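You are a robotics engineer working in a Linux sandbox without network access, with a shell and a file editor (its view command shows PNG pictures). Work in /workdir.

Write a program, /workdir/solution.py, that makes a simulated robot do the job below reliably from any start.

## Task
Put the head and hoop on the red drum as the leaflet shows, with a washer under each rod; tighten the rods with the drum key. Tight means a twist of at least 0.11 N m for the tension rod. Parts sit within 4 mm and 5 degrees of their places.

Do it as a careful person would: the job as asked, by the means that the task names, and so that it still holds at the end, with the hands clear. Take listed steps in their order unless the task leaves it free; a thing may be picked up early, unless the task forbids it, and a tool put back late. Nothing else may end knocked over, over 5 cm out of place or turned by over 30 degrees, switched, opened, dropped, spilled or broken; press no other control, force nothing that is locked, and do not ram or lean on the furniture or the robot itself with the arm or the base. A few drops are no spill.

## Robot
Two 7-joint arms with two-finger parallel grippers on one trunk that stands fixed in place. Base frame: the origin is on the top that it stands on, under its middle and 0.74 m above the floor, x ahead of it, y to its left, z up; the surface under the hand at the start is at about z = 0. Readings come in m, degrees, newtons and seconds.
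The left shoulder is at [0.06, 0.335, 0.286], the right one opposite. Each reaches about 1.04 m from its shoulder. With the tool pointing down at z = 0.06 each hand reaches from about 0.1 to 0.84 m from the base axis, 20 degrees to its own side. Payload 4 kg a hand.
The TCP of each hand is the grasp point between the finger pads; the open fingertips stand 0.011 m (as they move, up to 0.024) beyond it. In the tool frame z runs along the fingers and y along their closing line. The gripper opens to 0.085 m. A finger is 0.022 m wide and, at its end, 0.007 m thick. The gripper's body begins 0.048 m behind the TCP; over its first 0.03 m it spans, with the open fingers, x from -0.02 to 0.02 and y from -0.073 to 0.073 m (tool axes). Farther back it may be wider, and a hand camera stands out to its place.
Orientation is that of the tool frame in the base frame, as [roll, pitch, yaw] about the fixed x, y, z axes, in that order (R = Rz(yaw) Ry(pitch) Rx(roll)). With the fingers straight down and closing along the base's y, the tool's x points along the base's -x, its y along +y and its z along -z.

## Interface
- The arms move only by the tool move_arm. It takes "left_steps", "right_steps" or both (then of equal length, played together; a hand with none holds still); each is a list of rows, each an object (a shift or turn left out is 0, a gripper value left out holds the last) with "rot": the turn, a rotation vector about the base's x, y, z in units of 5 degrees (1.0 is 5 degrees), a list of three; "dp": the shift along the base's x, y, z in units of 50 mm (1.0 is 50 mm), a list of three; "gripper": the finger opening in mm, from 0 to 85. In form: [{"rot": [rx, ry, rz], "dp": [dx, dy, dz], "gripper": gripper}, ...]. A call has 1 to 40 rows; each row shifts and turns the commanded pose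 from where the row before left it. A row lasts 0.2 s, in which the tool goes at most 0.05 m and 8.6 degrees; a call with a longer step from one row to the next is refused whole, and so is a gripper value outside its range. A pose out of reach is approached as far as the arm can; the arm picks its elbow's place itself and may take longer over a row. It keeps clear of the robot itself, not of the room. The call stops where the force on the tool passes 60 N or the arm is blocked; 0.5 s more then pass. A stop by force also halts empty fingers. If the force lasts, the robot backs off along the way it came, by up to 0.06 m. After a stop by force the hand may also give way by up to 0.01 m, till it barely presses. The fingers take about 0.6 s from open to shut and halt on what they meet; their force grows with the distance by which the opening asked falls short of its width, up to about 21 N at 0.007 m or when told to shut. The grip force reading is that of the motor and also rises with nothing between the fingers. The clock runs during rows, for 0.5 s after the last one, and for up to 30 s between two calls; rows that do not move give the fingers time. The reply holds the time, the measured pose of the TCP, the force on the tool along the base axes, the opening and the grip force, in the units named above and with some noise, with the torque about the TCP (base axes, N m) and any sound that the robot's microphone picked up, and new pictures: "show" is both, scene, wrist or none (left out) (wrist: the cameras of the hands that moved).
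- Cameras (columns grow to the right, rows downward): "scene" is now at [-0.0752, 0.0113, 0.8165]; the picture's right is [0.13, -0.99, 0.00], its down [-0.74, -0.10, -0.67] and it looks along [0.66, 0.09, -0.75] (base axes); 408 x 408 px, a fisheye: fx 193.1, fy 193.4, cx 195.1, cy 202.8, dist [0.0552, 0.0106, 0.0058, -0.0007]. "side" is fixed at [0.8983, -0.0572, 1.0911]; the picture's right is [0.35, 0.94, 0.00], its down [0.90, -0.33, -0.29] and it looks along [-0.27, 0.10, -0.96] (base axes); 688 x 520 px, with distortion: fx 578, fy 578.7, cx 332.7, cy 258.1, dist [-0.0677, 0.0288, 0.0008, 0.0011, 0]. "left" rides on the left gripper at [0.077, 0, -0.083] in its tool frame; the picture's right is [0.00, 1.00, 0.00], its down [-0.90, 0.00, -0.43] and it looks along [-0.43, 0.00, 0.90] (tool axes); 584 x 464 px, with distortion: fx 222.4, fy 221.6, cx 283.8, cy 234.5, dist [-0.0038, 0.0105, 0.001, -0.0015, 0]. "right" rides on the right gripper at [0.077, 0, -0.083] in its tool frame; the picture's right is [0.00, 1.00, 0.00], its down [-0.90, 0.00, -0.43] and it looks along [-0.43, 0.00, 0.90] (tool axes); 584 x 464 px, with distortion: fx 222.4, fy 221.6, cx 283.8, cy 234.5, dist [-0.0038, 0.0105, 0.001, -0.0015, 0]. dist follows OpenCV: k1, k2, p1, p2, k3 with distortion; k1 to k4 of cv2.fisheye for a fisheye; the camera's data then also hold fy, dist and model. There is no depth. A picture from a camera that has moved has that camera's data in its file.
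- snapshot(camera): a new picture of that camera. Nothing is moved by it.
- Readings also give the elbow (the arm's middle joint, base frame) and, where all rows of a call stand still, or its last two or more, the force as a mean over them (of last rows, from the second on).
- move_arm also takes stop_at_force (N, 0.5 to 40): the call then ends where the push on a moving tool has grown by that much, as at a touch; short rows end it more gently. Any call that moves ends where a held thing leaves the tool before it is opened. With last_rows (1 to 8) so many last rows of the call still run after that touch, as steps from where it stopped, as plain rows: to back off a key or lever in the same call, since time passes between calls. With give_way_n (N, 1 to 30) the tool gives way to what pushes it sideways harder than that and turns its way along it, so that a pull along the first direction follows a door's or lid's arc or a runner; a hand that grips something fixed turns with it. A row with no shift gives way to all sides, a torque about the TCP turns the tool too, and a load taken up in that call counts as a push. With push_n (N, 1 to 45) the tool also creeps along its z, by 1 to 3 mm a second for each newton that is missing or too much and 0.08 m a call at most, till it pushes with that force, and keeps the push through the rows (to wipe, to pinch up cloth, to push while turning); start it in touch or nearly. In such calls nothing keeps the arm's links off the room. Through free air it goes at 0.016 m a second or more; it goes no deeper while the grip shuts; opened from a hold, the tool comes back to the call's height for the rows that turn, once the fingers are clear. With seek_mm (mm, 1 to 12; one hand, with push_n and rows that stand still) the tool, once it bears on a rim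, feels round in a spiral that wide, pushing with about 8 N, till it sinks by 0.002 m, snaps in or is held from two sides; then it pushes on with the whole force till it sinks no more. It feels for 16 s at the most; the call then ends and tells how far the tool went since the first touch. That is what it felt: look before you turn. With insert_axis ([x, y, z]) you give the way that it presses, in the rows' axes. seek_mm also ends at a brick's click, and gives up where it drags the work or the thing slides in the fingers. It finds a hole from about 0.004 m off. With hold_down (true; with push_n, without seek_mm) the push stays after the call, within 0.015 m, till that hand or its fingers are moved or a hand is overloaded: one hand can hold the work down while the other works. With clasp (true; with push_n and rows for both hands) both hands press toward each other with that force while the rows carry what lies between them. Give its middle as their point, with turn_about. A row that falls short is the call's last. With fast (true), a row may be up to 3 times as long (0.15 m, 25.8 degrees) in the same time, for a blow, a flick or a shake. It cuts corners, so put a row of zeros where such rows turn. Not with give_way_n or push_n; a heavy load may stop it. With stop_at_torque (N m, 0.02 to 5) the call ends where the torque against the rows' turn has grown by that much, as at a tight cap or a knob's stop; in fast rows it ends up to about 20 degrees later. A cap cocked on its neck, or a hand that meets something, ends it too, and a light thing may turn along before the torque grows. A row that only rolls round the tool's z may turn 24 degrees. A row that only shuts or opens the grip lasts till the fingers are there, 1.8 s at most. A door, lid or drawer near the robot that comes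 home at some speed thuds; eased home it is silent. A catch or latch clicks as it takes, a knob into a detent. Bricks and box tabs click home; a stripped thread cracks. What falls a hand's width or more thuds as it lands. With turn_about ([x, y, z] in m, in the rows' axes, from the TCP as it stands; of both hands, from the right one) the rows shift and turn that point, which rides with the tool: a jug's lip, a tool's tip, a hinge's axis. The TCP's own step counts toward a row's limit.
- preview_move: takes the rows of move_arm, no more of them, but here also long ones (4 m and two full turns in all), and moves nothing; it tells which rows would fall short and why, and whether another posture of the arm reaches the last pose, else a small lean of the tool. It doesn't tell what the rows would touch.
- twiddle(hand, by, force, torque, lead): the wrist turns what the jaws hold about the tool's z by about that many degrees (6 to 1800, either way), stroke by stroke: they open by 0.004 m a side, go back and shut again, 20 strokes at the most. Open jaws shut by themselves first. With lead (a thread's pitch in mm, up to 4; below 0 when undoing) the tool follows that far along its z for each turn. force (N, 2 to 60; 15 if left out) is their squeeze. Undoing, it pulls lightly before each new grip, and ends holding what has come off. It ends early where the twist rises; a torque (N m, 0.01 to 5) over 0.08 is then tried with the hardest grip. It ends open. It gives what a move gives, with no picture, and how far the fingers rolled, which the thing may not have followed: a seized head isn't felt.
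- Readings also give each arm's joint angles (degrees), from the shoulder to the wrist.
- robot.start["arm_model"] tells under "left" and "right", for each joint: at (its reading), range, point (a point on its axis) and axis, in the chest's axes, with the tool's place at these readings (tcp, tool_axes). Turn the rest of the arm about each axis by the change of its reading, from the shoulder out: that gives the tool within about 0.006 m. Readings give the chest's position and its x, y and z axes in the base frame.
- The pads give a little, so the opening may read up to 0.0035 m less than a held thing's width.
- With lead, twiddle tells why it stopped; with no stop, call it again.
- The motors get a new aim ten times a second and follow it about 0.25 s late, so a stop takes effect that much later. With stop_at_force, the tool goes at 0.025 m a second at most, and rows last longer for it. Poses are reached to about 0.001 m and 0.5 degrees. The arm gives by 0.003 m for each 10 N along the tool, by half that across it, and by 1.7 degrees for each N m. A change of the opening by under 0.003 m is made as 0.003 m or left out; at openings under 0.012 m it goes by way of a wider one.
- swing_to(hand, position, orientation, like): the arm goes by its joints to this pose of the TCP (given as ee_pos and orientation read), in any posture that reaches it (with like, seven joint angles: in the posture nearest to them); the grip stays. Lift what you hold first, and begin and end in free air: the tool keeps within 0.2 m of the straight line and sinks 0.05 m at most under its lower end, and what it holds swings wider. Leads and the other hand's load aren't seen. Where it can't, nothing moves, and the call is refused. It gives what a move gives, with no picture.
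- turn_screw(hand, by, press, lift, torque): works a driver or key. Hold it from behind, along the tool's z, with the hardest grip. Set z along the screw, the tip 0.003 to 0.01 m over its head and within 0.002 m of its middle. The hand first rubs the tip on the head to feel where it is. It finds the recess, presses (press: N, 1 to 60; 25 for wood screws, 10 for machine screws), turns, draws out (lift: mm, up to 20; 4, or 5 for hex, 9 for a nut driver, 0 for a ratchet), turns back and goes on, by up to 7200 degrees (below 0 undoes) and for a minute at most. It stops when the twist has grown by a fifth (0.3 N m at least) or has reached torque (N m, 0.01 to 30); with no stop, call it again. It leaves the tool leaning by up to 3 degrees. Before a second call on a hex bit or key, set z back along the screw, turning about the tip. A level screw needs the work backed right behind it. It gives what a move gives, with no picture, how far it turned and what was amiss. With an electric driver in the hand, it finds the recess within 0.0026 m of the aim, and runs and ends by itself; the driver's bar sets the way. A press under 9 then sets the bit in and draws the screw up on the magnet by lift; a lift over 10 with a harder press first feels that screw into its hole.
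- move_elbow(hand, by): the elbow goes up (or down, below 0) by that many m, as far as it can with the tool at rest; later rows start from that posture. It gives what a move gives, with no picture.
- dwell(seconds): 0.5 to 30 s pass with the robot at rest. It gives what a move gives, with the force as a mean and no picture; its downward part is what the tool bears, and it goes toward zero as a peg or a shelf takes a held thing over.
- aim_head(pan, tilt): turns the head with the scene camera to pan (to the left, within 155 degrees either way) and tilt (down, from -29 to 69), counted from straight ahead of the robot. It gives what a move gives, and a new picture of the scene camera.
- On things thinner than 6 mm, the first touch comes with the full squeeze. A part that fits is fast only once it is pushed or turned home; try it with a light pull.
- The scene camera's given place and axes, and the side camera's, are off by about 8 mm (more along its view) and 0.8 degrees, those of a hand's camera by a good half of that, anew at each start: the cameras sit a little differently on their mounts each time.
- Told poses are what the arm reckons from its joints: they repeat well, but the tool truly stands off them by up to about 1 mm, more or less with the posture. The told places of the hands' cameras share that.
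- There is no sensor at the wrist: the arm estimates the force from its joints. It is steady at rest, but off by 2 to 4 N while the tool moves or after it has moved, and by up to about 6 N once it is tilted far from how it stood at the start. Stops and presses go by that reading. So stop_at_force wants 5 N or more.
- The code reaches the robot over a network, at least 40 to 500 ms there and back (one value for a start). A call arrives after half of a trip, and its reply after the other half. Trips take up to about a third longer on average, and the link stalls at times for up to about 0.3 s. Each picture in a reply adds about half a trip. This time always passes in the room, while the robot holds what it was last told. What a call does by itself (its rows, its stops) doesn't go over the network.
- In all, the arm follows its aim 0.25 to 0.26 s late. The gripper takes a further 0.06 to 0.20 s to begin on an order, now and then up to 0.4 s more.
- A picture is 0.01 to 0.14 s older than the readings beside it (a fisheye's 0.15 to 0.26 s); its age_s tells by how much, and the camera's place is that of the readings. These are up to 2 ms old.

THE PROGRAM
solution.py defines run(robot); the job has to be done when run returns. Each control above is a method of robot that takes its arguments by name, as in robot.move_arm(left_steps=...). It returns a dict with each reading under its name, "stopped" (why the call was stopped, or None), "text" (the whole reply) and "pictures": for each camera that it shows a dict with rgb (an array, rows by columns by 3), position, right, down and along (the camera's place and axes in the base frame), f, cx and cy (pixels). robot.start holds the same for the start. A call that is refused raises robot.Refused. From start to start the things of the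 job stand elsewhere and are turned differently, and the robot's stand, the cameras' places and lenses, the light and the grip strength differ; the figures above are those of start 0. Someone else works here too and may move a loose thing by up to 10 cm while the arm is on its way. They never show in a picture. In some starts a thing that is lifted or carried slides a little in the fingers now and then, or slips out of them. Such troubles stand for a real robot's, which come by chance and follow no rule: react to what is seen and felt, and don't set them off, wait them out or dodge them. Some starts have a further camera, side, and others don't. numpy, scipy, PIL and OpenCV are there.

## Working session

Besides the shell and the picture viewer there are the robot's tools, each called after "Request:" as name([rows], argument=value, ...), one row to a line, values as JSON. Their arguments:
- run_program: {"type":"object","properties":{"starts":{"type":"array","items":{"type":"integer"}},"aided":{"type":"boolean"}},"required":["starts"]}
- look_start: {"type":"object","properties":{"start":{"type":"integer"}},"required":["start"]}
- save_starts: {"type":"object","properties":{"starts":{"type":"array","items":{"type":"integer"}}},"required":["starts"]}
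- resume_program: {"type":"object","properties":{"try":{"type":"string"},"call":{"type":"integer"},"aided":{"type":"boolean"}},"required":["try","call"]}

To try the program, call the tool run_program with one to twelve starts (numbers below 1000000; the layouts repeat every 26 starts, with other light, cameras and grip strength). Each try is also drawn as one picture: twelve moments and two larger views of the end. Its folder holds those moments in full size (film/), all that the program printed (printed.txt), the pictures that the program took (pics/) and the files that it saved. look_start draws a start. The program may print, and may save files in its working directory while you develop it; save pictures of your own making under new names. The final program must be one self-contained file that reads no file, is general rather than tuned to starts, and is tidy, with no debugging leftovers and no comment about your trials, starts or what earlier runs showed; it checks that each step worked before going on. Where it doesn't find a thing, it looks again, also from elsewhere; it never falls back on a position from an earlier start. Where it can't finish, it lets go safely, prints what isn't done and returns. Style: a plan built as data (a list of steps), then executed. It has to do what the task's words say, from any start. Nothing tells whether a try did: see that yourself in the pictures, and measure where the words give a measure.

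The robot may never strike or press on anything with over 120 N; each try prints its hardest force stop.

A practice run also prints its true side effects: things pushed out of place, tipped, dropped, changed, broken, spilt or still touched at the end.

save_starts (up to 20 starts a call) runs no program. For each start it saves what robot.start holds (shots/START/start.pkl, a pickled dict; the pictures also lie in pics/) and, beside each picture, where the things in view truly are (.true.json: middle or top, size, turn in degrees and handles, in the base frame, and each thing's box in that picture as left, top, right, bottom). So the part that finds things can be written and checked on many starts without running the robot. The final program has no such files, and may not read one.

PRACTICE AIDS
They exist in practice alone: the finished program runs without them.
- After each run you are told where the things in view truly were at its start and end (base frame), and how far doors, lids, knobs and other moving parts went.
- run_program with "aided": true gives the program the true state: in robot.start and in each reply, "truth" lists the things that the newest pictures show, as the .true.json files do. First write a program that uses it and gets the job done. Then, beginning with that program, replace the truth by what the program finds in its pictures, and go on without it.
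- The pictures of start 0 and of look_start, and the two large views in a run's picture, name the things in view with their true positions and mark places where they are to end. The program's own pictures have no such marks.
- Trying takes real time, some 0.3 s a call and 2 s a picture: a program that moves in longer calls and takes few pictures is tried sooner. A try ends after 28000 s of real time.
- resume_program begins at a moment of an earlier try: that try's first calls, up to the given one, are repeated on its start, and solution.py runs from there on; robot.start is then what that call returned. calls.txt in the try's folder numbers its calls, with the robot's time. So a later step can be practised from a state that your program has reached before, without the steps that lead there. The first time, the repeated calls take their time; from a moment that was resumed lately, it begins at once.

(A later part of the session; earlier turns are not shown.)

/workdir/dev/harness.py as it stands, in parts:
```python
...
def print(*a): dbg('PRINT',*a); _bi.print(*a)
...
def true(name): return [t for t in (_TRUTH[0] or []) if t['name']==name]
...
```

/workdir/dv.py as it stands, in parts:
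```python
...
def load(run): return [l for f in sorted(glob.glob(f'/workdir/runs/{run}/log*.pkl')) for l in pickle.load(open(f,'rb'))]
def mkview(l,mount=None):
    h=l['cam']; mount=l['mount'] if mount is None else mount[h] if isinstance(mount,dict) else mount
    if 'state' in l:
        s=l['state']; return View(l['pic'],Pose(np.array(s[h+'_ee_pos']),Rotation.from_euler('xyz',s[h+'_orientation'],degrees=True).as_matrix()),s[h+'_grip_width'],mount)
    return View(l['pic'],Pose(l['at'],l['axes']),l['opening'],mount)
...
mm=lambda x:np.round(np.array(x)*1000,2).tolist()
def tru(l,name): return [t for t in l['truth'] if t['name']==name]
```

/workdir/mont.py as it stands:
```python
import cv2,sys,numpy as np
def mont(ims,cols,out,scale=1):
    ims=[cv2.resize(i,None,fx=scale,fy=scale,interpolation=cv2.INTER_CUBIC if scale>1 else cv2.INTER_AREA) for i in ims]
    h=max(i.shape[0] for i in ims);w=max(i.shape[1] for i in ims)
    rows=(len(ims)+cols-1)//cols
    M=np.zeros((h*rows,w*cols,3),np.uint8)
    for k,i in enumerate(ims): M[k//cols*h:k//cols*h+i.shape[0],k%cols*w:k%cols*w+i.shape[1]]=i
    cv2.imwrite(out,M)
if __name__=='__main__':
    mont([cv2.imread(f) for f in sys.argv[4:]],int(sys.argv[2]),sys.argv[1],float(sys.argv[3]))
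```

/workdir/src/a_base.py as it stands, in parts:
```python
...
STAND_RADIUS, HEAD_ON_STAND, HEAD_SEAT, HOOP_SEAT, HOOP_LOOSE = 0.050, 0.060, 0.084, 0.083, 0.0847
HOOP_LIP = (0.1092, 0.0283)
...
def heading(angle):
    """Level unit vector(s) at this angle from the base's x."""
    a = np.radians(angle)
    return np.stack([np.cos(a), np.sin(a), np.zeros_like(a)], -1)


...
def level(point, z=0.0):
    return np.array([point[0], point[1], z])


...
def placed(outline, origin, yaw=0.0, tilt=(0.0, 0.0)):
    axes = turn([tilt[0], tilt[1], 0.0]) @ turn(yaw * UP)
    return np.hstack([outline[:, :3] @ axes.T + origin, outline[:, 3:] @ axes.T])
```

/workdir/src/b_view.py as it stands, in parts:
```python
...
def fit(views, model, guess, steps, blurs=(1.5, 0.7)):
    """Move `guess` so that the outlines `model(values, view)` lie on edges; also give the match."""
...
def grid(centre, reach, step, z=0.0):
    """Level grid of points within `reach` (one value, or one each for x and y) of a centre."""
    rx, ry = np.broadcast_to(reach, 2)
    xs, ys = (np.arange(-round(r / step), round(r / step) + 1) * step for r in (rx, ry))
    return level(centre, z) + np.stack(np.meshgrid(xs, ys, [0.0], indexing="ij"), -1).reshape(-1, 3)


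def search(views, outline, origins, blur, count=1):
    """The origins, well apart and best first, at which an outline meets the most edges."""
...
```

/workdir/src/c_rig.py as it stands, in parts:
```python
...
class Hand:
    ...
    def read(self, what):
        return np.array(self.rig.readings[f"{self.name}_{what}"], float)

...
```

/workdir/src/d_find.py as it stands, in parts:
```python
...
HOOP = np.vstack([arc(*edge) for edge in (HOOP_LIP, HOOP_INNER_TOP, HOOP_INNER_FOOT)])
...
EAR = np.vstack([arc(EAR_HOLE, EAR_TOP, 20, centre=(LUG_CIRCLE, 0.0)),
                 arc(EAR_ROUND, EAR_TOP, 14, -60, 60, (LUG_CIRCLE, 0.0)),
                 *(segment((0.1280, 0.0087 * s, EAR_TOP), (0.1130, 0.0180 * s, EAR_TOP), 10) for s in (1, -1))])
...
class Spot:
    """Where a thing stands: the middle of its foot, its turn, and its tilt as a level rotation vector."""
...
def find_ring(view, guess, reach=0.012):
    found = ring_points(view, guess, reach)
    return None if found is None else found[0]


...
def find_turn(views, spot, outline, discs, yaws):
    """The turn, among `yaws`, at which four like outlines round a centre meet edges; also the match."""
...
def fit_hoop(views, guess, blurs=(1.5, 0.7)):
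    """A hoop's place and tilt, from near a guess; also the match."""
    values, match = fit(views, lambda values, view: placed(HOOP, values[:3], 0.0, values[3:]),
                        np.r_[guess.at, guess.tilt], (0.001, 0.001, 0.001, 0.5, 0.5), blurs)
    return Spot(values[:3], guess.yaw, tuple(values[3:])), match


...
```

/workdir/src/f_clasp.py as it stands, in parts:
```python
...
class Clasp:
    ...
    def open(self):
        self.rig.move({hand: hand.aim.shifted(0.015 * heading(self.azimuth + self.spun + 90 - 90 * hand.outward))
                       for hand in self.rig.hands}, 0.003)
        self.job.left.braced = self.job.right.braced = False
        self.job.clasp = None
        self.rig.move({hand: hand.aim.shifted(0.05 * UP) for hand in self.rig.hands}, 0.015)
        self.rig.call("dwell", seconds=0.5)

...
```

```bash
cd /workdir; cat dv.py; cat t33.py; cat t40.py; for d in runs/04[0-3]_start*; do echo -n "$d: "; grep -c with_ears $d/out.txt | tr '\n' ' '; grep -A0 FLAT $d/out.txt | awk '{print $NF}' | tr '\n' ' '; echo; done 2>/dev/null
```

```text
# offline helpers
import glob,pickle,time,numpy as np,cv2
from mont import mont
for f in sorted(glob.glob('/workdir/src/[a-y]_*.py')): exec(compile(open(f).read(),f,'exec'))
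def rundir(run): return sorted(glob.glob(f'/workdir/runs/{run}*'))[0]
def load(run): return [l for f in sorted(glob.glob(f'/workdir/runs/{run}/log*.pkl')) for l in pickle.load(open(f,'rb'))]
def mkview(l,mount=None):
    h=l['cam']; mount=l['mount'] if mount is None else mount[h] if isinstance(mount,dict) else mount
    if 'state' in l:
        s=l['state']; return View(l['pic'],Pose(np.array(s[h+'_ee_pos']),Rotation.from_euler('xyz',s[h+'_orientation'],degrees=True).as_matrix()),s[h+'_grip_width'],mount)
    return View(l['pic'],Pose(l['at'],l['axes']),l['opening'],mount)
_x=np.load('/workdir/cal0.npy'); M0={'right':_x[:6],'left':_x[6:12]}
def draw(v,outlines=(),S=2,box=None,mask=False,gamma=.8,text=None):
    im=(255*(v.rgb[...,::-1]/255)**gamma).astype(np.uint8)
    if mask: im[v.open_sight<.5]=im[v.open_sight<.5]//2+np.array([0,60,0],np.uint8)
    x0,y0,x1,y1=box or (0,0,im.shape[1],im.shape[0])
    im=cv2.copyMakeBorder(im,200,200,200,200,cv2.BORDER_CONSTANT)[y0+200:y1+200,x0+200:x1+200]
    im=cv2.resize(im,None,fx=S,fy=S,interpolation=cv2.INTER_CUBIC if S>=1 else cv2.INTER_AREA)
    for k,o in enumerate(outlines):
        for u in v.project(o[:,:3]): cv2.circle(im,tuple(np.round(((u-[x0,y0]+.5)*S-.5)*16).astype(int).tolist()),16 if S>2.5 else 10,[(0,255,0),(0,0,255),(0,255,255),(255,255,0)][k%4],-1,cv2.LINE_AA,4)
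    if text: cv2.putText(im,str(text),(3,14),0,.45,(0,255,255),1)
    return im
def box_at(v,p,r): u=np.clip(v.project(np.array(p,float)),0,[583,463]).astype(int); return (int(u[0]-r),int(u[1]-r),int(u[0]+r),int(u[1]+r))
mm=lambda x:np.round(np.array(x)*1000,2).tolist()
def tru(l,name): return [t for t in l['truth'] if t['name']==name]
from dv import *
import sys
# rebuild a Job-like object from the state dump
class H: pass
def unflat(o):
    if isinstance(o,tuple) and o and isinstance(o[0],str) and o[0]=='DC': return globals()[o[1]](**{k:unflat(v) for k,v in o[2].items()})
    if isinstance(o,list): return [unflat(x) for x in o]
    if isinstance(o,dict): return {k:unflat(v) for k,v in o.items()}
    return o
class FakeRobot:
    start=pickle.load(open('/workdir/shots/0/start.pkl','rb'))
def getjob(run,step):
    st=pickle.load(open(sorted(glob.glob(f'/workdir/runs/{run}/state_{step:02d}_*.pkl'))[0],'rb'))
    job=Job(FakeRobot)
    for k,v in st['job'].items(): setattr(job,k,unflat(v))
    job.stand=np.array([job.rack.at[0]-0.134,-0.295,0.0])
    return job
def truths(run):
    s=[l for l in open(f'/workdir/runs/{run}/out.txt') if l.startswith('LYING')][0]
    return eval(s[6:])
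S42=[f'042_start{s}' for s in (0,1,2,3,4,5,6,7,22,23,24,25)]
if __name__=='__main__':
    ims=[]
    for r in S42:
        L=[l for l in load(r) if l['tag']=='search']; job=getjob(r,7)
        key=[t for t in truths(r) if t[0]=='key'][0]
        L.sort(key=lambda l:norm(level(mkview(l).eye-np.array(key[1]))))
        for l in L[:3]:
            v=mkview(l); ims.append(draw(v,[],2.0,box_at(v,key[1],50),text=f'{r[9:]} {key[3]}'))
    mont(ims,9,'v/a.png')
from dv import *
import sys
for r in sys.argv[1:]:
    print(r); last=None
    for i,l in enumerate(load(r)):
        T=tru(l,'drum hoop') if l['truth'] else []
        if T:
            s=(T[0]['centre'],T[0]['yaw'],T[0]['tilt'])
            if s!=last and s[0][2]>.05: print('  ',i,l['tag'],l['n'],s)
            last=s
runs/040_start10: 4 0.63 -- 0.62 
runs/040_start11: 4 0.01 -- 0.49 -- 0.51 
runs/040_start12: 0 
runs/040_start13: 3 0.62 -- 0.60 
runs/040_start14: 3 0.57 -- 0.61 
runs/040_start17: 4 0.59 -- 0.65 
runs/040_start18: 3 0.02 -- 0.63 -- 0.63 
runs/040_start19: 4 -0.01 -- 0.55 -- 0.63 
runs/040_start20: 3 0.56 -- 0.61 
runs/040_start21: 5 0.59 -- 0.61 
runs/040_start8: 4 0.58 -- 0.65 
runs/040_start9: 8 0.59 -- 0.61 -- 0.59 -- 0.62 
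runs/041_start18: 0 
runs/042_start0: 3 0.56 -- 0.64 
runs/042_start1: 6 0.60 -- 0.63 
runs/042_start2: 3 0.52 -- 0.63 
runs/042_start22: 3 0.63 -- 0.62 
runs/042_start23: 5 0.58 -- 0.58 
runs/042_start24: 4 0.58 -- 0.63 
runs/042_start25: 5 0.56 -- 0.60 
runs/042_start3: 4 0.58 -- 0.62 
runs/042_start4: 4 0.60 -- 0.63 
runs/042_start5: 3 0.56 -- 0.62 
runs/042_start6: 3 0.54 -- 0.63 
runs/042_start7: 3 0.58 -- 0.63 
runs/043_start26: 8 
runs/043_start27: 3 
runs/043_start28: 5 
runs/043_start29: 3 
runs/043_start30: 3 
runs/043_start31: 7 
runs/043_start32: 9 
runs/043_start33: 4 
runs/043_start34: 3 
runs/043_start35: 3 
runs/043_start36: 3 
runs/043_start37: 4 
```

```bash
cd /workdir; cat > t41.py <<'E'
from dv import *
import sys
runs=sorted(glob.glob('runs/04[0-3]_start*'))
for r in runs:
    r=r.split('/')[1]
    try: L=load(r)
    except Exception as e: print(r,'noload'); continue
    out=[];last=None
    for i,l in enumerate(L):
        if l['tag'] not in('fit_hoop_on','put_washer','measure_left_camera'): continue
        T=tru(l,'drum hoop') if l['truth'] else []
        H=tru(l,'drum head') if l['truth'] else []
        S=tru(l,'drum shell') if l['truth'] else []
        if T and H and S and T[0]['centre'][2]>.05 and T[0]['centre'][2]<.112:
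            t,h,s=T[0],H[0],S[0]
            d=lambda a:[round((a['centre'][k]-s['centre'][k])*1000) for k in (0,1)]+[round(a['centre'][2]*1000)]
            x=(d(t),t['tilt'],d(h),h['tilt'])
            if x!=last: out.append(f'{i}{l["tag"][4]}:{x}')
            last=x
    print(r,*out)
E
python3 t41.py; python3 - <<'E'
import json
T=json.load(open('/workdir/shots/0/pics/000_scene.true.json')) if False else None
import glob
f=sorted(glob.glob('/workdir/shots/0/**/*.true.json',recursive=True))
for t in json.load(open(f[0])): print(t)
E
```

```text
040_start10 38h:([-1, 1, 98], 0, [-1, 1, 93], 0)
040_start11 46h:([-1, -1, 103], 3, [0, 0, 93], 0) 51w:([-2, -1, 103], 3, [-1, 0, 93], 0) 55w:([-1, -1, 98], 0, [-1, 0, 93], 0)
040_start12
040_start13 36h:([-1, 1, 98], 0, [0, 1, 93], 0) 49w:([0, 2, 98], 0, [0, 1, 93], 0)
040_start14 36h:([-2, 1, 98], 0, [-1, 0, 93], 0)
040_start17 38h:([0, 1, 98], 0, [0, 0, 93], 0) 47w:([1, 1, 98], 0, [0, 0, 93], 0)
040_start18 44h:([-1, -1, 98], 0, [-1, 0, 93], 0) 57w:([0, 0, 98], 0, [-1, 0, 93], 0) 61w:([-1, 0, 98], 0, [-1, 0, 93], 0)
040_start19 46h:([-1, 0, 98], 0, [-1, 0, 93], 0) 59w:([-1, 1, 98], 0, [-1, 0, 93], 0)
040_start20 36h:([-1, 1, 98], 0, [-1, 1, 93], 0)
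040_start21 39h:([0, -1, 98], 0, [0, 0, 93], 0)
040_start8 38h:([-1, -2, 98], 0, [0, -1, 93], 0) 55w:([-1, -1, 98], 0, [0, -1, 93], 0)
040_start9 40h:([-1, 1, 98], 0, [-1, 0, 93], 0) 48h:([-2, 0, 98], 0, [-1, 0, 93], 0) 57w:([-1, 0, 98], 0, [-1, 0, 93], 0)
041_start18
042_start0 36h:([-1, -1, 98], 0, [-1, 0, 93], 0)
042_start1 42h:([-1, -1, 98], 0, [-1, 0, 93], 0)
042_start2 36h:([0, -1, 98], 0, [0, 0, 93], 0)
042_start22 36h:([-1, 0, 98], 0, [-1, 0, 93], 0)
042_start23 40h:([-1, 0, 98], 0, [-1, 0, 93], 0)
042_start24 38h:([0, -1, 98], 0, [0, -1, 93], 0)
042_start25 40h:([-2, 1, 98], 0, [-1, 1, 93], 0)
042_start3 37h:([-1, 0, 98], 0, [-1, 1, 93], 0)
042_start4 38h:([0, 0, 98], 0, [0, 0, 93], 0)
042_start5 36h:([0, 0, 98], 0, [-1, 1, 93], 0)
042_start6 36h:([-1, 1, 98], 0, [-1, 1, 93], 0)
042_start7 37h:([1, -1, 98], 0, [0, 0, 93], 0)
043_start26 36h:([1, 0, 103], 3, [0, 1, 93], 0) 48h:([2, -1, 103], 3, [1, 1, 93], 0) 53w:([2, 0, 103], 3, [1, 1, 93], 0) 57w:([2, -1, 103], 3, [1, 0, 93], 0) 61w:([3, 0, 103], 3, [1, 0, 93], 0)
043_start27 36h:([-1, 0, 98], 0, [-1, 1, 93], 0)
043_start28 40h:([0, 1, 98], 0, [0, 1, 93], 0)
043_start29 35h:([-1, -1, 98], 0, [-1, 0, 93], 0) 48w:([0, -1, 98], 0, [-1, 0, 93], 0)
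043_start30 36h:([-1, 0, 98], 0, [-1, 1, 93], 0)
043_start31 38h:([-2, 0, 98], 0, [-1, 1, 93], 0) 57w:([-2, 1, 98], 0, [-1, 1, 93], 0) 65w:([-4, 1, 104], 3, [-1, 0, 93], 0)
043_start32 38h:([1, 0, 104], 3, [-1, 0, 93], 0) 50h:([1, 0, 98], 0, [1, 0, 93], 0)
043_start33 38h:([0, -1, 98], 0, [1, -1, 93], 0)
043_start34 36h:([-1, 0, 98], 0, [0, 1, 93], 0) 63w:([1, 2, 98], 0, [0, 1, 93], 0)
043_start35 36h:([0, 0, 98], 0, [-1, 0, 93], 0)
043_start36 36h:([0, -1, 98], 0, [0, 0, 93], 0)
043_start37 38h:([0, 0, 103], 2, [-1, 1, 93], 0) 43w:([-1, 0, 98], 0, [-1, 1, 93], 0) 51w:([0, 0, 98], 0, [-1, 1, 93], 0)
time_s
things
```

```bash
cd /workdir; cat > t42.py <<'E'
from dv import *
import sys,re
from multiprocessing import Pool
def cases():
    C=[]
    for r in sorted(glob.glob('runs/04[0-3]_start*')):
        r=r.split('/')[1]
        lines=open(f'runs/{r}/out.txt').read().split('\n')
        ring=None
        L=None
        for k,l in enumerate(lines):
            if '= resting_hoop Spot' in l and 'find_turn' in lines[k+1]:
                vs=[int(x.split()[2]) for x in lines[k-6:k] if ' view ' in x][-2:]
                if L is None: L=load(r)
                if len(L)<=max(vs): continue
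                st=sorted(glob.glob(f'runs/{r}/state_06_*.pkl'))
                if not st: continue
                st=pickle.load(open(st[0],'rb'))['job']
                T=tru(L[vs[0]],'drum hoop')[0]; H=tru(L[vs[0]],'drum head')[0]
                C.append((r,vs,[L[v] for v in vs],st['ring'],st['drum'][2],T,H,lines[k+1]))
    return C
def mk(c):
    views=[mkview(l) for l in c[2]]
    for v in views:
        ring=find_ring(v,c[3])
        if ring is not None: v.eye=v.eye+c[3]-ring
    return views
def one(c):
    views=mk(c); centre=c[4]['at']
    def tryit(z,tilt):
        o=placed(HOOP,np.zeros(3),0,tilt)
        origin,=search(views,o,grid(centre,0.006,0.001,z),1.0)
        shift,match=fit(views,lambda values,view:placed(o,origin+level(values)),(0,0),(0.001,0.001),(0.7,))
        sp=Spot(origin+level(shift),0,tilt)
        y,m=find_turn(views,sp,EAR,[(HOOP_LIP[0],z+HOOP_LIP[1])],c[4]['yaw']+np.arange(-8,8.1,.5))
        return match,m,sp
    flat=tryit(HOOP_LOOSE,(0,0))
    T=[(*tryit(HOOP_LOOSE+0.005,tuple(2.8*heading(a)[:2])),a) for a in range(0,360,30)]
    best=max(T,key=lambda t:t[0]+t[1])
    f5,m5=fit_hoop(views,flat[2])
    return f'{c[0]} tilt{c[5]["tilt"]} flat {flat[0]:.2f} ear {flat[1]:.2f} | caught {best[0]:.2f} ear {best[1]:.2f} a{best[3]} d{mm(best[2].at-centre)[:2]} | free z{f5.at[2]*1e3:.1f} t{np.round(f5.tilt,1)} {m5:.2f}'
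if __name__=='__main__':
    C=cases(); pickle.dump(C,open('hoops.pkl','wb'))
    for s in Pool(2).imap(one,C): print(s)
E
time python3 t42.py
```

```text
040_start10 tilt0 flat 0.62 ear 0.50 | caught 0.47 ear 0.31 a60 d[-2.26, 0.13] | free z84.9 t[-0.9  0.1] 0.62
040_start11 tilt3 flat 0.51 ear 0.06 | caught 0.66 ear 0.34 a330 d[0.65, 0.49] | free z84.8 t[-1.5 -0.4] 0.52
040_start13 tilt0 flat 0.60 ear 0.59 | caught 0.50 ear 0.38 a270 d[-4.41, 0.92] | free z84.6 t[-0.5  0.3] 0.60
040_start14 tilt0 flat 0.61 ear 0.48 | caught 0.49 ear 0.16 a60 d[3.08, -0.02] | free z84.6 t[ 0.6 -0.3] 0.61
040_start17 tilt0 flat 0.65 ear 0.56 | caught 0.49 ear 0.34 a240 d[-4.07, 1.39] | free z84.6 t[0.4 0.2] 0.65
040_start18 tilt0 flat 0.63 ear 0.46 | caught 0.50 ear 0.27 a90 d[-1.78, 1.14] | free z84.5 t[ 0.7 -0.3] 0.63
040_start19 tilt0 flat 0.63 ear 0.46 | caught 0.50 ear 0.29 a270 d[-4.38, -1.04] | free z84.8 t[0.3 0.1] 0.63
040_start20 tilt0 flat 0.61 ear 0.47 | caught 0.47 ear 0.23 a180 d[-2.48, 0.56] | free z84.6 t[-0.2  0.2] 0.61
040_start21 tilt0 flat 0.61 ear 0.48 | caught 0.51 ear 0.36 a240 d[-4.87, -0.82] | free z84.9 t[-0.4  0.1] 0.61
040_start8 tilt0 flat 0.65 ear 0.48 | caught 0.49 ear 0.32 a60 d[-2.67, -0.82] | free z84.7 t[-0.8 -0.2] 0.65
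040_start9 tilt0 flat 0.61 ear 0.45 | caught 0.50 ear 0.36 a240 d[-4.84, 0.68] | free z84.9 t[ 0.6 -0.1] 0.61
040_start9 tilt0 flat 0.62 ear 0.52 | caught 0.50 ear 0.38 a300 d[-4.96, -0.53] | free z85.0 t[-3.1 -0. ] 0.62
042_start0 tilt0 flat 0.64 ear 0.52 | caught 0.50 ear 0.38 a270 d[-5.05, 0.13] | free z84.8 t[-0.8 -0.3] 0.64
042_start1 tilt0 flat 0.63 ear 0.53 | caught 0.50 ear 0.28 a300 d[-4.62, -1.64] | free z84.8 t[-0.1  0.1] 0.63
042_start2 tilt0 flat 0.63 ear 0.57 | caught 0.49 ear 0.32 a60 d[-1.92, -1.27] | free z84.5 t[-2.6 -0. ] 0.64
042_start22 tilt0 flat 0.62 ear 0.54 | caught 0.50 ear 0.18 a330 d[-2.89, 0.41] | free z84.7 t[-0.8  0.2] 0.62
042_start23 tilt0 flat 0.58 ear 0.54 | caught 0.46 ear 0.29 a330 d[-3.9, -2.2] | free z84.9 t[0.7 0.2] 0.59
042_start24 tilt0 flat 0.63 ear 0.62 | caught 0.48 ear 0.27 a150 d[3.33, 0.16] | free z84.7 t[-0.  -0.3] 0.63
042_start25 tilt0 flat 0.60 ear 0.54 | caught 0.51 ear 0.31 a270 d[-5.17, 0.81] | free z84.7 t[ 0.5 -0.2] 0.60
042_start3 tilt0 flat 0.62 ear 0.57 | caught 0.49 ear 0.35 a180 d[-3.51, 0.89] | free z85.2 t[-3.2  0.8] 0.63
042_start4 tilt0 flat 0.63 ear 0.55 | caught 0.50 ear 0.36 a60 d[-1.58, 0.04] | free z84.8 t[-0.9  0.2] 0.64
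042_start5 tilt0 flat 0.62 ear 0.53 | caught 0.52 ear 0.37 a210 d[-3.68, 0.74] | free z84.4 t[-0.7 -0.3] 0.63
042_start6 tilt0 flat 0.63 ear 0.49 | caught 0.49 ear 0.14 a60 d[3.61, 1.16] | free z84.7 t[ 0.2 -0.1] 0.63
042_start7 tilt0 flat 0.63 ear 0.47 | caught 0.48 ear 0.28 a240 d[-3.82, -0.53] | free z84.7 t[-0.1 -0.5] 0.63
043_start26 tilt3 flat 0.53 ear 0.22 | caught 0.69 ear 0.41 a60 d[0.28, 0.61] | free z84.4 t[1.2 0. ] 0.53
043_start26 tilt3 flat 0.54 ear 0.22 | caught 0.70 ear 0.40 a60 d[0.42, 0.29] | free z84.5 t[2.7 1.3] 0.58
043_start27 tilt0 flat 0.64 ear 0.60 | caught 0.49 ear 0.39 a330 d[-4.38, -1.83] | free z84.9 t[ 0.1 -0.3] 0.64
043_start28 tilt0 flat 0.63 ear 0.57 | caught 0.49 ear 0.39 a90 d[-1.26, 0.02] | free z84.7 t[-1.4 -1.1] 0.65
043_start29 tilt0 flat 0.65 ear 0.60 | caught 0.47 ear 0.36 a180 d[-3.35, 2.62] | free z84.6 t[-1.7  0.8] 0.65
043_start30 tilt0 flat 0.65 ear 0.59 | caught 0.48 ear 0.37 a30 d[-2.22, 0.34] | free z84.7 t[-0.2  0.1] 0.65
043_start31 tilt0 flat 0.64 ear 0.46 | caught 0.50 ear 0.33 a90 d[-2.31, -0.75] | free z84.8 t[-0.   0.4] 0.64
043_start31 tilt0 flat 0.63 ear 0.53 | caught 0.50 ear 0.33 a330 d[-4.17, -0.71] | free z84.7 t[0.  0.4] 0.63
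043_start32 tilt3 flat 0.49 ear 0.17 | caught 0.67 ear 0.49 a90 d[0.35, 0.59] | free z85.0 t[2.2 1. ] 0.52
043_start32 tilt0 flat 0.59 ear 0.55 | caught 0.47 ear 0.35 a180 d[-4.05, 1.22] | free z84.6 t[-0.4  0.1] 0.59
043_start33 tilt0 flat 0.61 ear 0.47 | caught 0.46 ear 0.33 a90 d[-0.79, -0.91] | free z84.9 t[-0.1  0. ] 0.62
043_start34 tilt0 flat 0.64 ear 0.51 | caught 0.50 ear 0.34 a210 d[-4.31, 1.17] | free z84.7 t[-0.2 -0.7] 0.65
043_start35 tilt0 flat 0.61 ear 0.47 | caught 0.47 ear 0.29 a240 d[-3.32, 1.01] | free z84.9 t[ 1.1 -0. ] 0.61
043_start36 tilt0 flat 0.64 ear 0.48 | caught 0.50 ear 0.14 a90 d[3.86, 1.3] | free z84.8 t[-0.8  0.3] 0.64
043_start37 tilt2 flat 0.51 ear 0.24 | caught 0.68 ear 0.49 a30 d[-0.49, -0.03] | free z83.7 t[4.5 0.1] 0.57
real	0m22.734s
user	0m39.253s
sys	0m2.329s
```

```bash
cd /workdir; grep -n -B8 -A3 -m1 "^PRINT" runs/043_start36/out.txt | cut -c1-230; python3 - <<'E'
from dv import *
L=load('043_start36'); last=None
for i,l in enumerate(L):
    if l['truth']:
        s=[(t['centre'],t['tilt']) for t in tru(l,'sleeved washer') if t['centre'][2]>.06]
        if s!=last and i<75: print(i,l['tag'],l['n'],s)
        last=s
E
grep -l "left the\|leaves\|slipped\|no longer in" runs/0[34]*/out.txt | wc -l; grep -h -i ">>.*\(left the\|slip\|fell\|thud\)" runs/0[34]*/out.txt | cut -c1-60,120-330 | head -30
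```

```text
181-  #130 view 43 right
182-  #131 t=239.9 3 r [499.6, 111.3, 156.6] [179.9, -10.2, 93.3] F[1.4, -0.1, -0.8] Tz0.13 w14.0 q7=33.2 
183-  #132 view 44 right
184-   = bare_ear [500.7, 111.0, 94.0] d(rad,tan)=[-0.7, -1.6] match 0.57 view 44
185-  #133 t=241.8 5 r [500.5, 111.1, 130.9] [180.0, -10.1, 93.3] F[1.0, 0.4, 1.7] Tz0.05 w0.0 q7=32.2 >> stopped in row 5 (right hand): the held thing left the tool; the commanded pose is now the measured one
186-  #134 t=242.7 3 r [500.3, 110.7, 132.6] [179.9, -10.2, 93.3] F[1.3, 1.0, -0.7] Tz0.05 w0.0 q7=32.2 >> stopped in row 3 (right hand): the held thing left the tool; the commanded pose is now the measured one
187-  #135 t=243.9 3 r [500.3, 110.9, 131.6] [179.9, -10.1, 93.3] F[1.1, 1.2, -0.9] Tz0.15 w0.0 q7=32.2 
188-  #136 t=245.3 5 r [500.6, 110.9, 131.2] [180.0, -10.1, 93.3] F[1.1, 1.1, -0.2] Tz-0.02 w0.0 q7=32.2 >> stopped in row 4 (right hand): the force on the tool changed by as much as was asked; the commanded pose now l
189:PRINT washer 1: the washer is no longer in the fingers
190-  #137 t=246.3 1 r [500.6, 110.9, 131.0] [180.0, -10.1, 93.3] F[0.9, 1.5, -0.7] Tz-0.02 w23.9 q7=32.2 
191-  #138 t=248.5 8 l [451.2, 420.9, 281.2] [-180.0, 0.2, -0.2] F[-0.5, -2.7, -0.4] Tz0.02 w41.6 q7=10.2 r [499.7, 110.5, 209.3] [180.0, -10.1, 93.3] F[0.4, 0.5, -0.4] Tz-0.02 w23.9 q7=34.3 
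192-  #139 t=252.3 16 r [428.6, -11.9, 331.3] [-179.9, -25.5, 19.9] F[0.6, 1.1, -0.5] Tz-0.06 w23.9 q7=-42.0 
0 locate_head 3 []
39 put_washer 113 [([0.606, -0.004, 0.132], 0)]
40 put_washer 115 [([0.627, -0.003, 0.131], 0)]
41 put_washer 121 [([0.628, -0.004, 0.097], 0)]
43 put_washer 130 [([0.628, -0.004, 0.097], 0), ([0.5, 0.09, 0.13], 1)]
44 put_washer 132 [([0.628, -0.004, 0.097], 0), ([0.499, 0.112, 0.13], 1)]
45 put_washer 140 [([0.628, -0.004, 0.097], 0), ([0.502, 0.112, 0.099], 61)]
29
  #1088 t=1918.3 1 r [443.1, 28.3, 157.6] [179.9, -0.2, 62.5
  #434 t=985.6 16 l [396.8, 9.3, 201.9] [172.5, -5.0, -24.6] (left hand): the held thing left the tool; the commanded pose is now the measured one
  #553 t=1282.7 10 r [406.5, -3.1, 157.8] [-179.9, 0.2, 153.
  #234 t=454.3 7 l [692.4, 19.2, 109.3] [-179.9, -9.9, -0.5]6 (left hand): the held thing left the tool; the commanded pose is now the measured one
  #314 t=627.2 10 l [617.3, 63.1, 163.3] [180.0, 0.1, 18.1] 
  #485 t=1249.6 1 l [406.1, 48.3, 161.0] [179.7, 0.2, 39.1] 
  #255 t=494.1 1 l [614.9, 81.2, 164.0] [-179.9, -0.1, 31.4]
  #305 t=582.2 1 l [407.4, 28.3, 163.3] [179.8, 0.3, -38.4] 
  #205 t=373.6 1 r [612.8, 82.5, 144.9] [180.0, -10.0, 31.4]
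  #207 t=375.9 1 r [612.8, 82.5, 144.9] [180.0, -10.0, 31.4]
  #377 t=569.9 3 l [405.6, -89.6, 135.3] [176.1, -9.7, -141.
  #345 t=567.9 4 l [464.8, 145.8, 136.5] [-176.0, -9.5, 106.
  #287 t=573.6 8 l [692.9, 58.7, 105.7] [179.7, -10.0, 0.3] 6 (left hand): the held thing left the tool; the commanded pose is now the measured one
  #373 t=628.0 7 l [390.6, 4.0, 135.9] [-179.8, -5.8, -143.7
  #381 t=638.4 7 l [395.9, 4.2, 135.7] [175.8, -11.5, -143.2
  #248 t=433.4 3 r [608.1, 88.6, 137.1] [179.0, -12.5, 31.8]
  #233 t=416.0 8 l [693.9, 57.5, 104.0] [-179.8, -10.0, -0.5ow 5 (left hand): the held thing left the tool; the commanded pose is now the measured one
  #374 t=743.9 1 l [457.3, 84.2, 165.5] [-179.8, 0.1, -122.5ud
  #210 t=379.0 22 l [692.6, 19.5, 208.1] [180.0, -9.7, 0.0] (left hand): the held thing left the tool; the commanded pose is now the measured one
  #176 t=382.6 8 r [693.1, -18.2, 103.2] [-179.9, -10.1, 0.1w 5 (right hand): the held thing left the tool; the commanded pose is now the measured one
  #384 t=889.1 3 l [393.3, -116.6, 179.5] [-180.0, -0.3, -50ow 1 (left hand): the held thing left the tool; the commanded pose is now the measured one
  #452 t=1005.4 29 l [520.3, 16.5, 189.5] [-180.0, 0.1, -1647 (left hand): the held thing left the tool; the commanded pose is now the measured one
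  #527 t=1031.6 1 r [406.9, 28.6, 155.5] [-180.0, 0.0, 91.2]
  #124 t=219.6 11 l [622.5, -56.5, 209.8] [179.8, -9.1, -34.
  #134 t=235.8 13 l [588.8, -6.0, 211.1] [-178.9, -3.6, -53.
  #142 t=249.9 14 l [567.3, 35.3, 211.2] [-179.8, -4.5, 62.1
  #123 t=212.1 8 l [424.8, -28.1, 210.6] [-179.9, 0.1, -31.4
  #131 t=226.0 11 l [610.1, -56.8, 209.2] [-180.0, -9.9, -30
  #139 t=239.4 12 l [600.0, -0.9, 210.0] [-179.0, -5.4, -45.
  #184 t=307.9 5 r [566.5, 111.1, 216.7] [-179.9, -10.0, -18d
```

```bash
cd /workdir; python3 - <<'E'
import glob,re
for f in sorted(glob.glob('runs/0[2-4]*/out.txt')):
    L=open(f).read().split('\n'); step='';last=-9
    for i,l in enumerate(L):
        if l.startswith('STEP'): step=l[:30]
        if 'left the tool' in l:
            if i-last>4 and not any(x.startswith('DROP') for x in L[i-2:i+3]):
                m=re.search(r'#(\d+) t=\S+ (\S+) ([lr]) (\[.*?\]).* w([\d.]+).*row (\d+)',l)
                print(f[5:-8],step,m.groups() if m else l[:100])
            last=i
E
```

```text
035_start10 STEP 21 tighten rod 3 real 136 ('434', '16', 'l', '[396.8, 9.3, 201.9]', '0.0', '8')
035_start14 STEP 12 put rod 2 into its lug ('234', '7', 'l', '[692.4, 19.2, 109.3]', '0.0', '6')
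039_start17 STEP 13 put rod 3 into its lug ('287', '8', 'l', '[692.9, 58.7, 105.7]', '0.0', '6')
040_start10 STEP 13 put rod 3 into its lug ('233', '8', 'l', '[693.9, 57.5, 104.0]', '0.0', '5')
040_start14 STEP 12 put rod 2 into its lug ('210', '22', 'l', '[692.6, 19.5, 208.1]', '0.0', '4')
040_start17 STEP 11 put rod 1 into its lug ('176', '8', 'r', '[693.1, -18.2, 103.2]', '0.0', '5')
040_start17 STEP 17 run rod 3 down real 17 ('384', '3', 'l', '[393.3, -116.6, 179.5]', '0.0', '1')
040_start20 STEP 20 tighten rod 2 real 256 ('452', '29', 'l', '[520.3, 16.5, 189.5]', '0.0', '7')
042_start4 STEP 7 drops ('152', '8', 'l', '[642.8, 57.9, 121.8]', '0.0', '8')
043_start29 STEP 11 rod 0 real 421 robot 3 ('227', '1', 'r', '[639.2, -41.7, 32.6]', '2.0', '1')
043_start33 STEP 11 rod 0 real 431 robot 3 ('187', '14', 'r', '[692.4, -18.4, 210.7]', '0.0', '4')
043_start34 STEP 9 washer 2 real 342 robot ('173', '3', 'r', '[511.1, -68.3, 157.6]', '0.0', '3')
043_start34 STEP 9 washer 2 real 342 robot ('198', '3', 'r', '[509.3, -67.3, 157.0]', '0.0', '3')
043_start34 STEP 9 washer 2 real 342 robot ('223', '3', 'r', '[510.2, -66.5, 155.6]', '0.0', '2')
043_start36 STEP 8 washer 1 real 305 robot ('133', '5', 'r', '[500.5, 111.1, 130.9]', '0.0', '5')
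```

```bash
cd /workdir; python3 - <<'E'
from dv import *
for r in ['035_start14','039_start17','040_start10','040_start14','040_start17','043_start33','042_start4']:
    try: L=load(r)
    except Exception as e: print(r,e); continue
    seen=[]
    for i,l in enumerate(L):
        for t in (l['truth'] or []):
            if t['name']=='tension rod' and t['tilt']>20:
                s=(t['centre'],t['yaw'],t['tilt'])
                if s not in [x[1] for x in seen]: seen.append((i,s))
    print(r,seen[:4])
E
grep -h "^DROP rod\|^IDENT rod\|^GOT rod\|GAVEUP" runs/043_start*/out.txt | cut -c1-170 | head -70
```

```text
035_start14 []
039_start17 []
040_start10 []
040_start14 []
040_start17 []
043_start33 [(57, ([0.655, -0.02, 0.019], 90.0, 124)), (70, ([0.517, -0.034, 0.106], 92.0, 86)), (79, ([0.651, -0.112, 0.004], 52.0, 87)), (92, ([0.504, -0.035, 0.106], 92.0, 87))]
042_start4 [(49, ([0.597, 0.068, 0.004], 46.0, 87)), (50, ([0.572, 0.018, 0.004], -104.0, 87))]
DROP rod fall 4 near [678.2, 19.8, 210.0]
IDENT rod at [429.3, -27.0, 101.5] 0.20 (87, 0, 0) [450.5, -42.7, 105.5] h83 true [] view 76 2s
IDENT rod at [430.8, -29.1, 101.5] 0.26 (87, 0, 0) [458.8, -45.0, 105.5] h86 true [] view 89 3s
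IDENT rod at [430.9, -26.7, 101.5] 0.31 (87, 0, 0) [459.0, -43.7, 105.5] h86 true [] view 102 2s
GAVEUP rod 1
    dbg('GAVEUP',name); _wreck(job); give_up(job,[])
DROP rod fall 5 near [657.6, 8.6, 210.0]
IDENT rod at [649.1, 34.7, 0.0] 0.39 (87, 0, 0) [664.7, 45.8, 4.0] h115 true [('rod', [0.66, 0.04, 0.02], 107.0, 128)] view 67 3s
IDENT rod at [376.0, 27.1, 0.0] 0.25 (87, 0, 0) [368.9, 21.5, 4.0] h-10 true [] view 69 3s
IDENT rod at [379.5, 2.2, 0.0] 0.24 (87, 0, 0) [367.4, 15.1, 4.0] h-11 true [] view 71 2s
IDENT rod at [648.2, 33.7, 0.0] 0.48 (87, 0, 0) [659.3, 43.2, 4.0] h-64 true [('rod', [0.66, 0.04, 0.02], 107.0, 128)] view 84 3s
IDENT rod at [504.0, 4.2, 101.5] 0.86 (87, 0, 0) [513.8, 5.8, 105.5] h-82 true [('rod', [0.515, 0.005, 0.106], 98.0, 86)] view 87 3s
GOT rod foot [500.2, 0.7, 261.5] w5.5 [('rod', [0.502, 0.002, 0.29], -9.0, 4)] real 741
DROP rod fall 22 near [500.9, 45.4, 210.0]
IDENT rod at [488.8, 21.7, 101.5] 0.76 (87, 0, 0) [499.3, 31.3, 105.5] h-45 true [('rod', [0.501, 0.031, 0.106], -45.0, 86)] view 102 3s
GOT rod foot [501.7, 1.6, 261.2] w5.5 [('rod', [0.502, 0.001, 0.289], 170.0, 0)] real 995
DROP rod fall 14 near [537.1, 15.0, 210.0]
IDENT rod at [438.3, -38.8, 101.5] 0.22 (87, 0, 0) [459.9, -56.0, 105.5] h84 true [] view 68 3s
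IDENT rod at [541.6, 103.1, 0.0] 0.74 (87, 0, 0) [534.7, 103.5, 4.0] h92 true [('rod', [0.534, 0.103, 0.004], -84.0, 87)] view 76 3s
IDENT rod at [514.3, -63.6, 101.5] 0.80 (87, 0, 0) [514.0, -60.7, 105.5] h3 true [('rod', [0.514, -0.061, 0.106], -175.0, 87)] view 79 4s
GOT rod foot [500.1, -0.9, 260.9] w7.6 [('rod', [0.5, -0.001, 0.29], 40.0, 1)] real 732
DROP rod fall 2 near [692.7, 96.1, 210.0]
IDENT rod at [437.0, -38.7, 101.5] 0.21 (87, 0, 0) [459.9, -55.3, 105.5] h87 true [] view 93 2s
IDENT rod at [653.0, 111.7, 0.0] 0.33 (87, 0, 0) [668.5, 124.5, 4.0] h-5 true [] view 101 3s
IDENT rod at [397.3, -151.9, 0.0] 0.24 (87, 0, 0) [394.0, -124.6, 4.0] h-174 true [] view 103 2s
IDENT rod at [410.4, 38.5, 0.0] 0.27 (87, 0, 0) [404.0, 10.5, 4.0] h-12 true [] view 105 2s
IDENT rod at [388.4, -83.5, 0.0] 0.27 (87, 0, 0) [388.5, -95.6, 4.0] h15 true [] view 107 2s
IDENT rod at [387.3, -39.9, 0.0] 0.26 (87, 0, 0) [383.4, -66.5, 4.0] h-170 true [] view 109 2s
IDENT rod at [436.9, -38.2, 101.5] 0.20 (87, 0, 0) [459.3, -55.4, 105.5] h85 true [] view 117 3s
IDENT rod at [653.1, 111.3, 0.0] 0.43 (0, 0, 0) [665.8, 100.8, 30.0] h-2 true [] view 125 3s
IDENT rod at [411.1, 38.6, 0.0] 0.34 (87, 0, 0) [406.5, 19.8, 4.0] h169 true [] view 127 2s
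IDENT rod at [399.0, -152.2, 0.0] 0.37 (87, 0, 0) [395.9, -134.4, 4.0] h4 true [] view 129 2s
IDENT rod at [387.0, -40.2, 0.0] 0.29 (87, 0, 0) [392.5, -18.6, 4.0] h157 true [] view 131 2s
IDENT rod at [439.0, -38.6, 101.5] 0.22 (87, 0, 0) [460.0, -55.9, 105.5] h86 true [] view 139 2s
IDENT rod at [653.4, 111.8, 0.0] 0.35 (0, 0, 0) [665.4, 100.4, 30.0] h49 true [] view 147 3s
IDENT rod at [387.6, -84.5, 0.0] 0.25 (87, 0, 0) [388.2, -95.6, 4.0] h15 true [] view 149 2s
IDENT rod at [389.1, -38.3, 0.0] 0.28 (87, 0, 0) [393.5, -17.2, 4.0] h156 true [] view 151 2s
IDENT rod at [397.1, -152.3, 0.0] 0.34 (87, 0, 0) [396.3, -134.8, 4.0] h7 true [] view 153 2s
IDENT rod at [409.6, 37.5, 0.0] 0.25 (87, 0, 0) [403.8, 11.9, 4.0] h-12 true [] view 155 2s
GAVEUP rod 3
    dbg('GAVEUP',name); _wreck(job); give_up(job,[])
DROP rod fall 1 near [693.4, -18.7, 180.3]
IDENT rod at [421.8, 12.4, 101.5] 0.05 (0, 0, 0) [436.0, 14.3, 131.5] h63 true [] view 60 3s
IDENT rod at [485.8, -69.6, 101.5] 0.23 (0, 0, 0) [472.6, -78.4, 131.5] h177 true [] view 62 2s
IDENT rod at [647.0, -30.8, 0.0] 0.72 (87, 0, 0) [640.3, -43.9, 4.0] h-28 true [('rod', [0.641, -0.044, 0.004], -27.0, 87)] view 70 3s
IDENT rod at [501.0, -18.9, 101.5] 1.00 (87, 0, 0) [500.5, -26.1, 105.5] h179 true [('rod', [0.501, -0.026, 0.106], 1.0, 87)] view 73 3s
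GOT rod foot [499.8, 0.7, 261.4] w5.4 [('rod', [0.5, 0.001, 0.29], -9.0, 0)] real 660
DROP rod fall 3 near [692.0, 57.4, 210.0]
IDENT rod at [421.2, 12.2, 101.5] 0.19 (87, 0, 0) [441.6, 12.2, 105.5] h69 true [] view 86 3s
IDENT rod at [374.7, -27.2, 0.0] 0.24 (87, 0, 0) [370.6, 11.3, 4.0] h174 true [] view 94 2s
IDENT rod at [423.9, -108.3, 0.0] 0.29 (87, 0, 0) [399.0, -85.1, 4.0] h40 true [] view 96 2s
IDENT rod at [422.3, 14.3, 101.5] 0.20 (0, 0, 0) [457.3, 1.4, 131.5] h-69 true [] view 103 3s
IDENT rod at [425.7, -106.8, 0.0] 0.28 (87, 0, 0) [400.8, -83.9, 4.0] h40 true [] view 111 2s
IDENT rod at [423.5, 14.4, 101.5] 0.21 (0, 0, 0) [456.7, 3.7, 131.5] h-107 true [] view 118 3s
IDENT rod at [423.7, -106.9, 0.0] 0.28 (87, 0, 0) [399.6, -85.0, 4.0] h41 true [] view 126 2s
GAVEUP rod 2
    dbg('GAVEUP',name); _wreck(job); give_up(job,[])
GAVEUP washer 2
    dbg('GAVEUP',name); _wreck(job); give_up(job,[])
GAVEUP washer 3
    dbg('GAVEUP',name); _wreck(job); give_up(job,[])
DROP rod fall 7 near [626.6, 48.7, 210.0]
GAVEUP rod 1
    dbg('GAVEUP',name); _wreck(job); give_up(job,[])
IDENT rod at [655.3, -11.0, 0.0] 0.50 (87, 0, 0) [648.1, -21.7, 4.0] h89 true [('rod', [0.655, -0.02, 0.019], 90.0, 124)] view 69 3s
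IDENT rod at [509.2, -34.2, 101.5] 1.05 (87, 0, 0) [517.3, -33.5, 105.5] h-88 true [('rod', [0.517, -0.034, 0.106], 92.0, 86)] view 72 3s
GOT rod foot [500.6, -0.2, 261.7] w5.2 [('rod', [0.5, 0.0, 0.291], -10.0, 0)] real 612
DROP rod fall 9 near [607.0, 3.0, 210.0]
IDENT rod at [640.6, -102.6, 0.0] 0.66 (87, 0, 0) [652.2, -111.8, 4.0] h-131 true [('rod', [0.651, -0.112, 0.004], 52.0, 87)] view 91 3s
IDENT rod at [498.0, -35.5, 101.5] 0.81 (87, 0, 0) [502.1, -35.8, 105.5] h-92 true [('rod', [0.504, -0.035, 0.106], 92.0, 87)] view 94 3s
```

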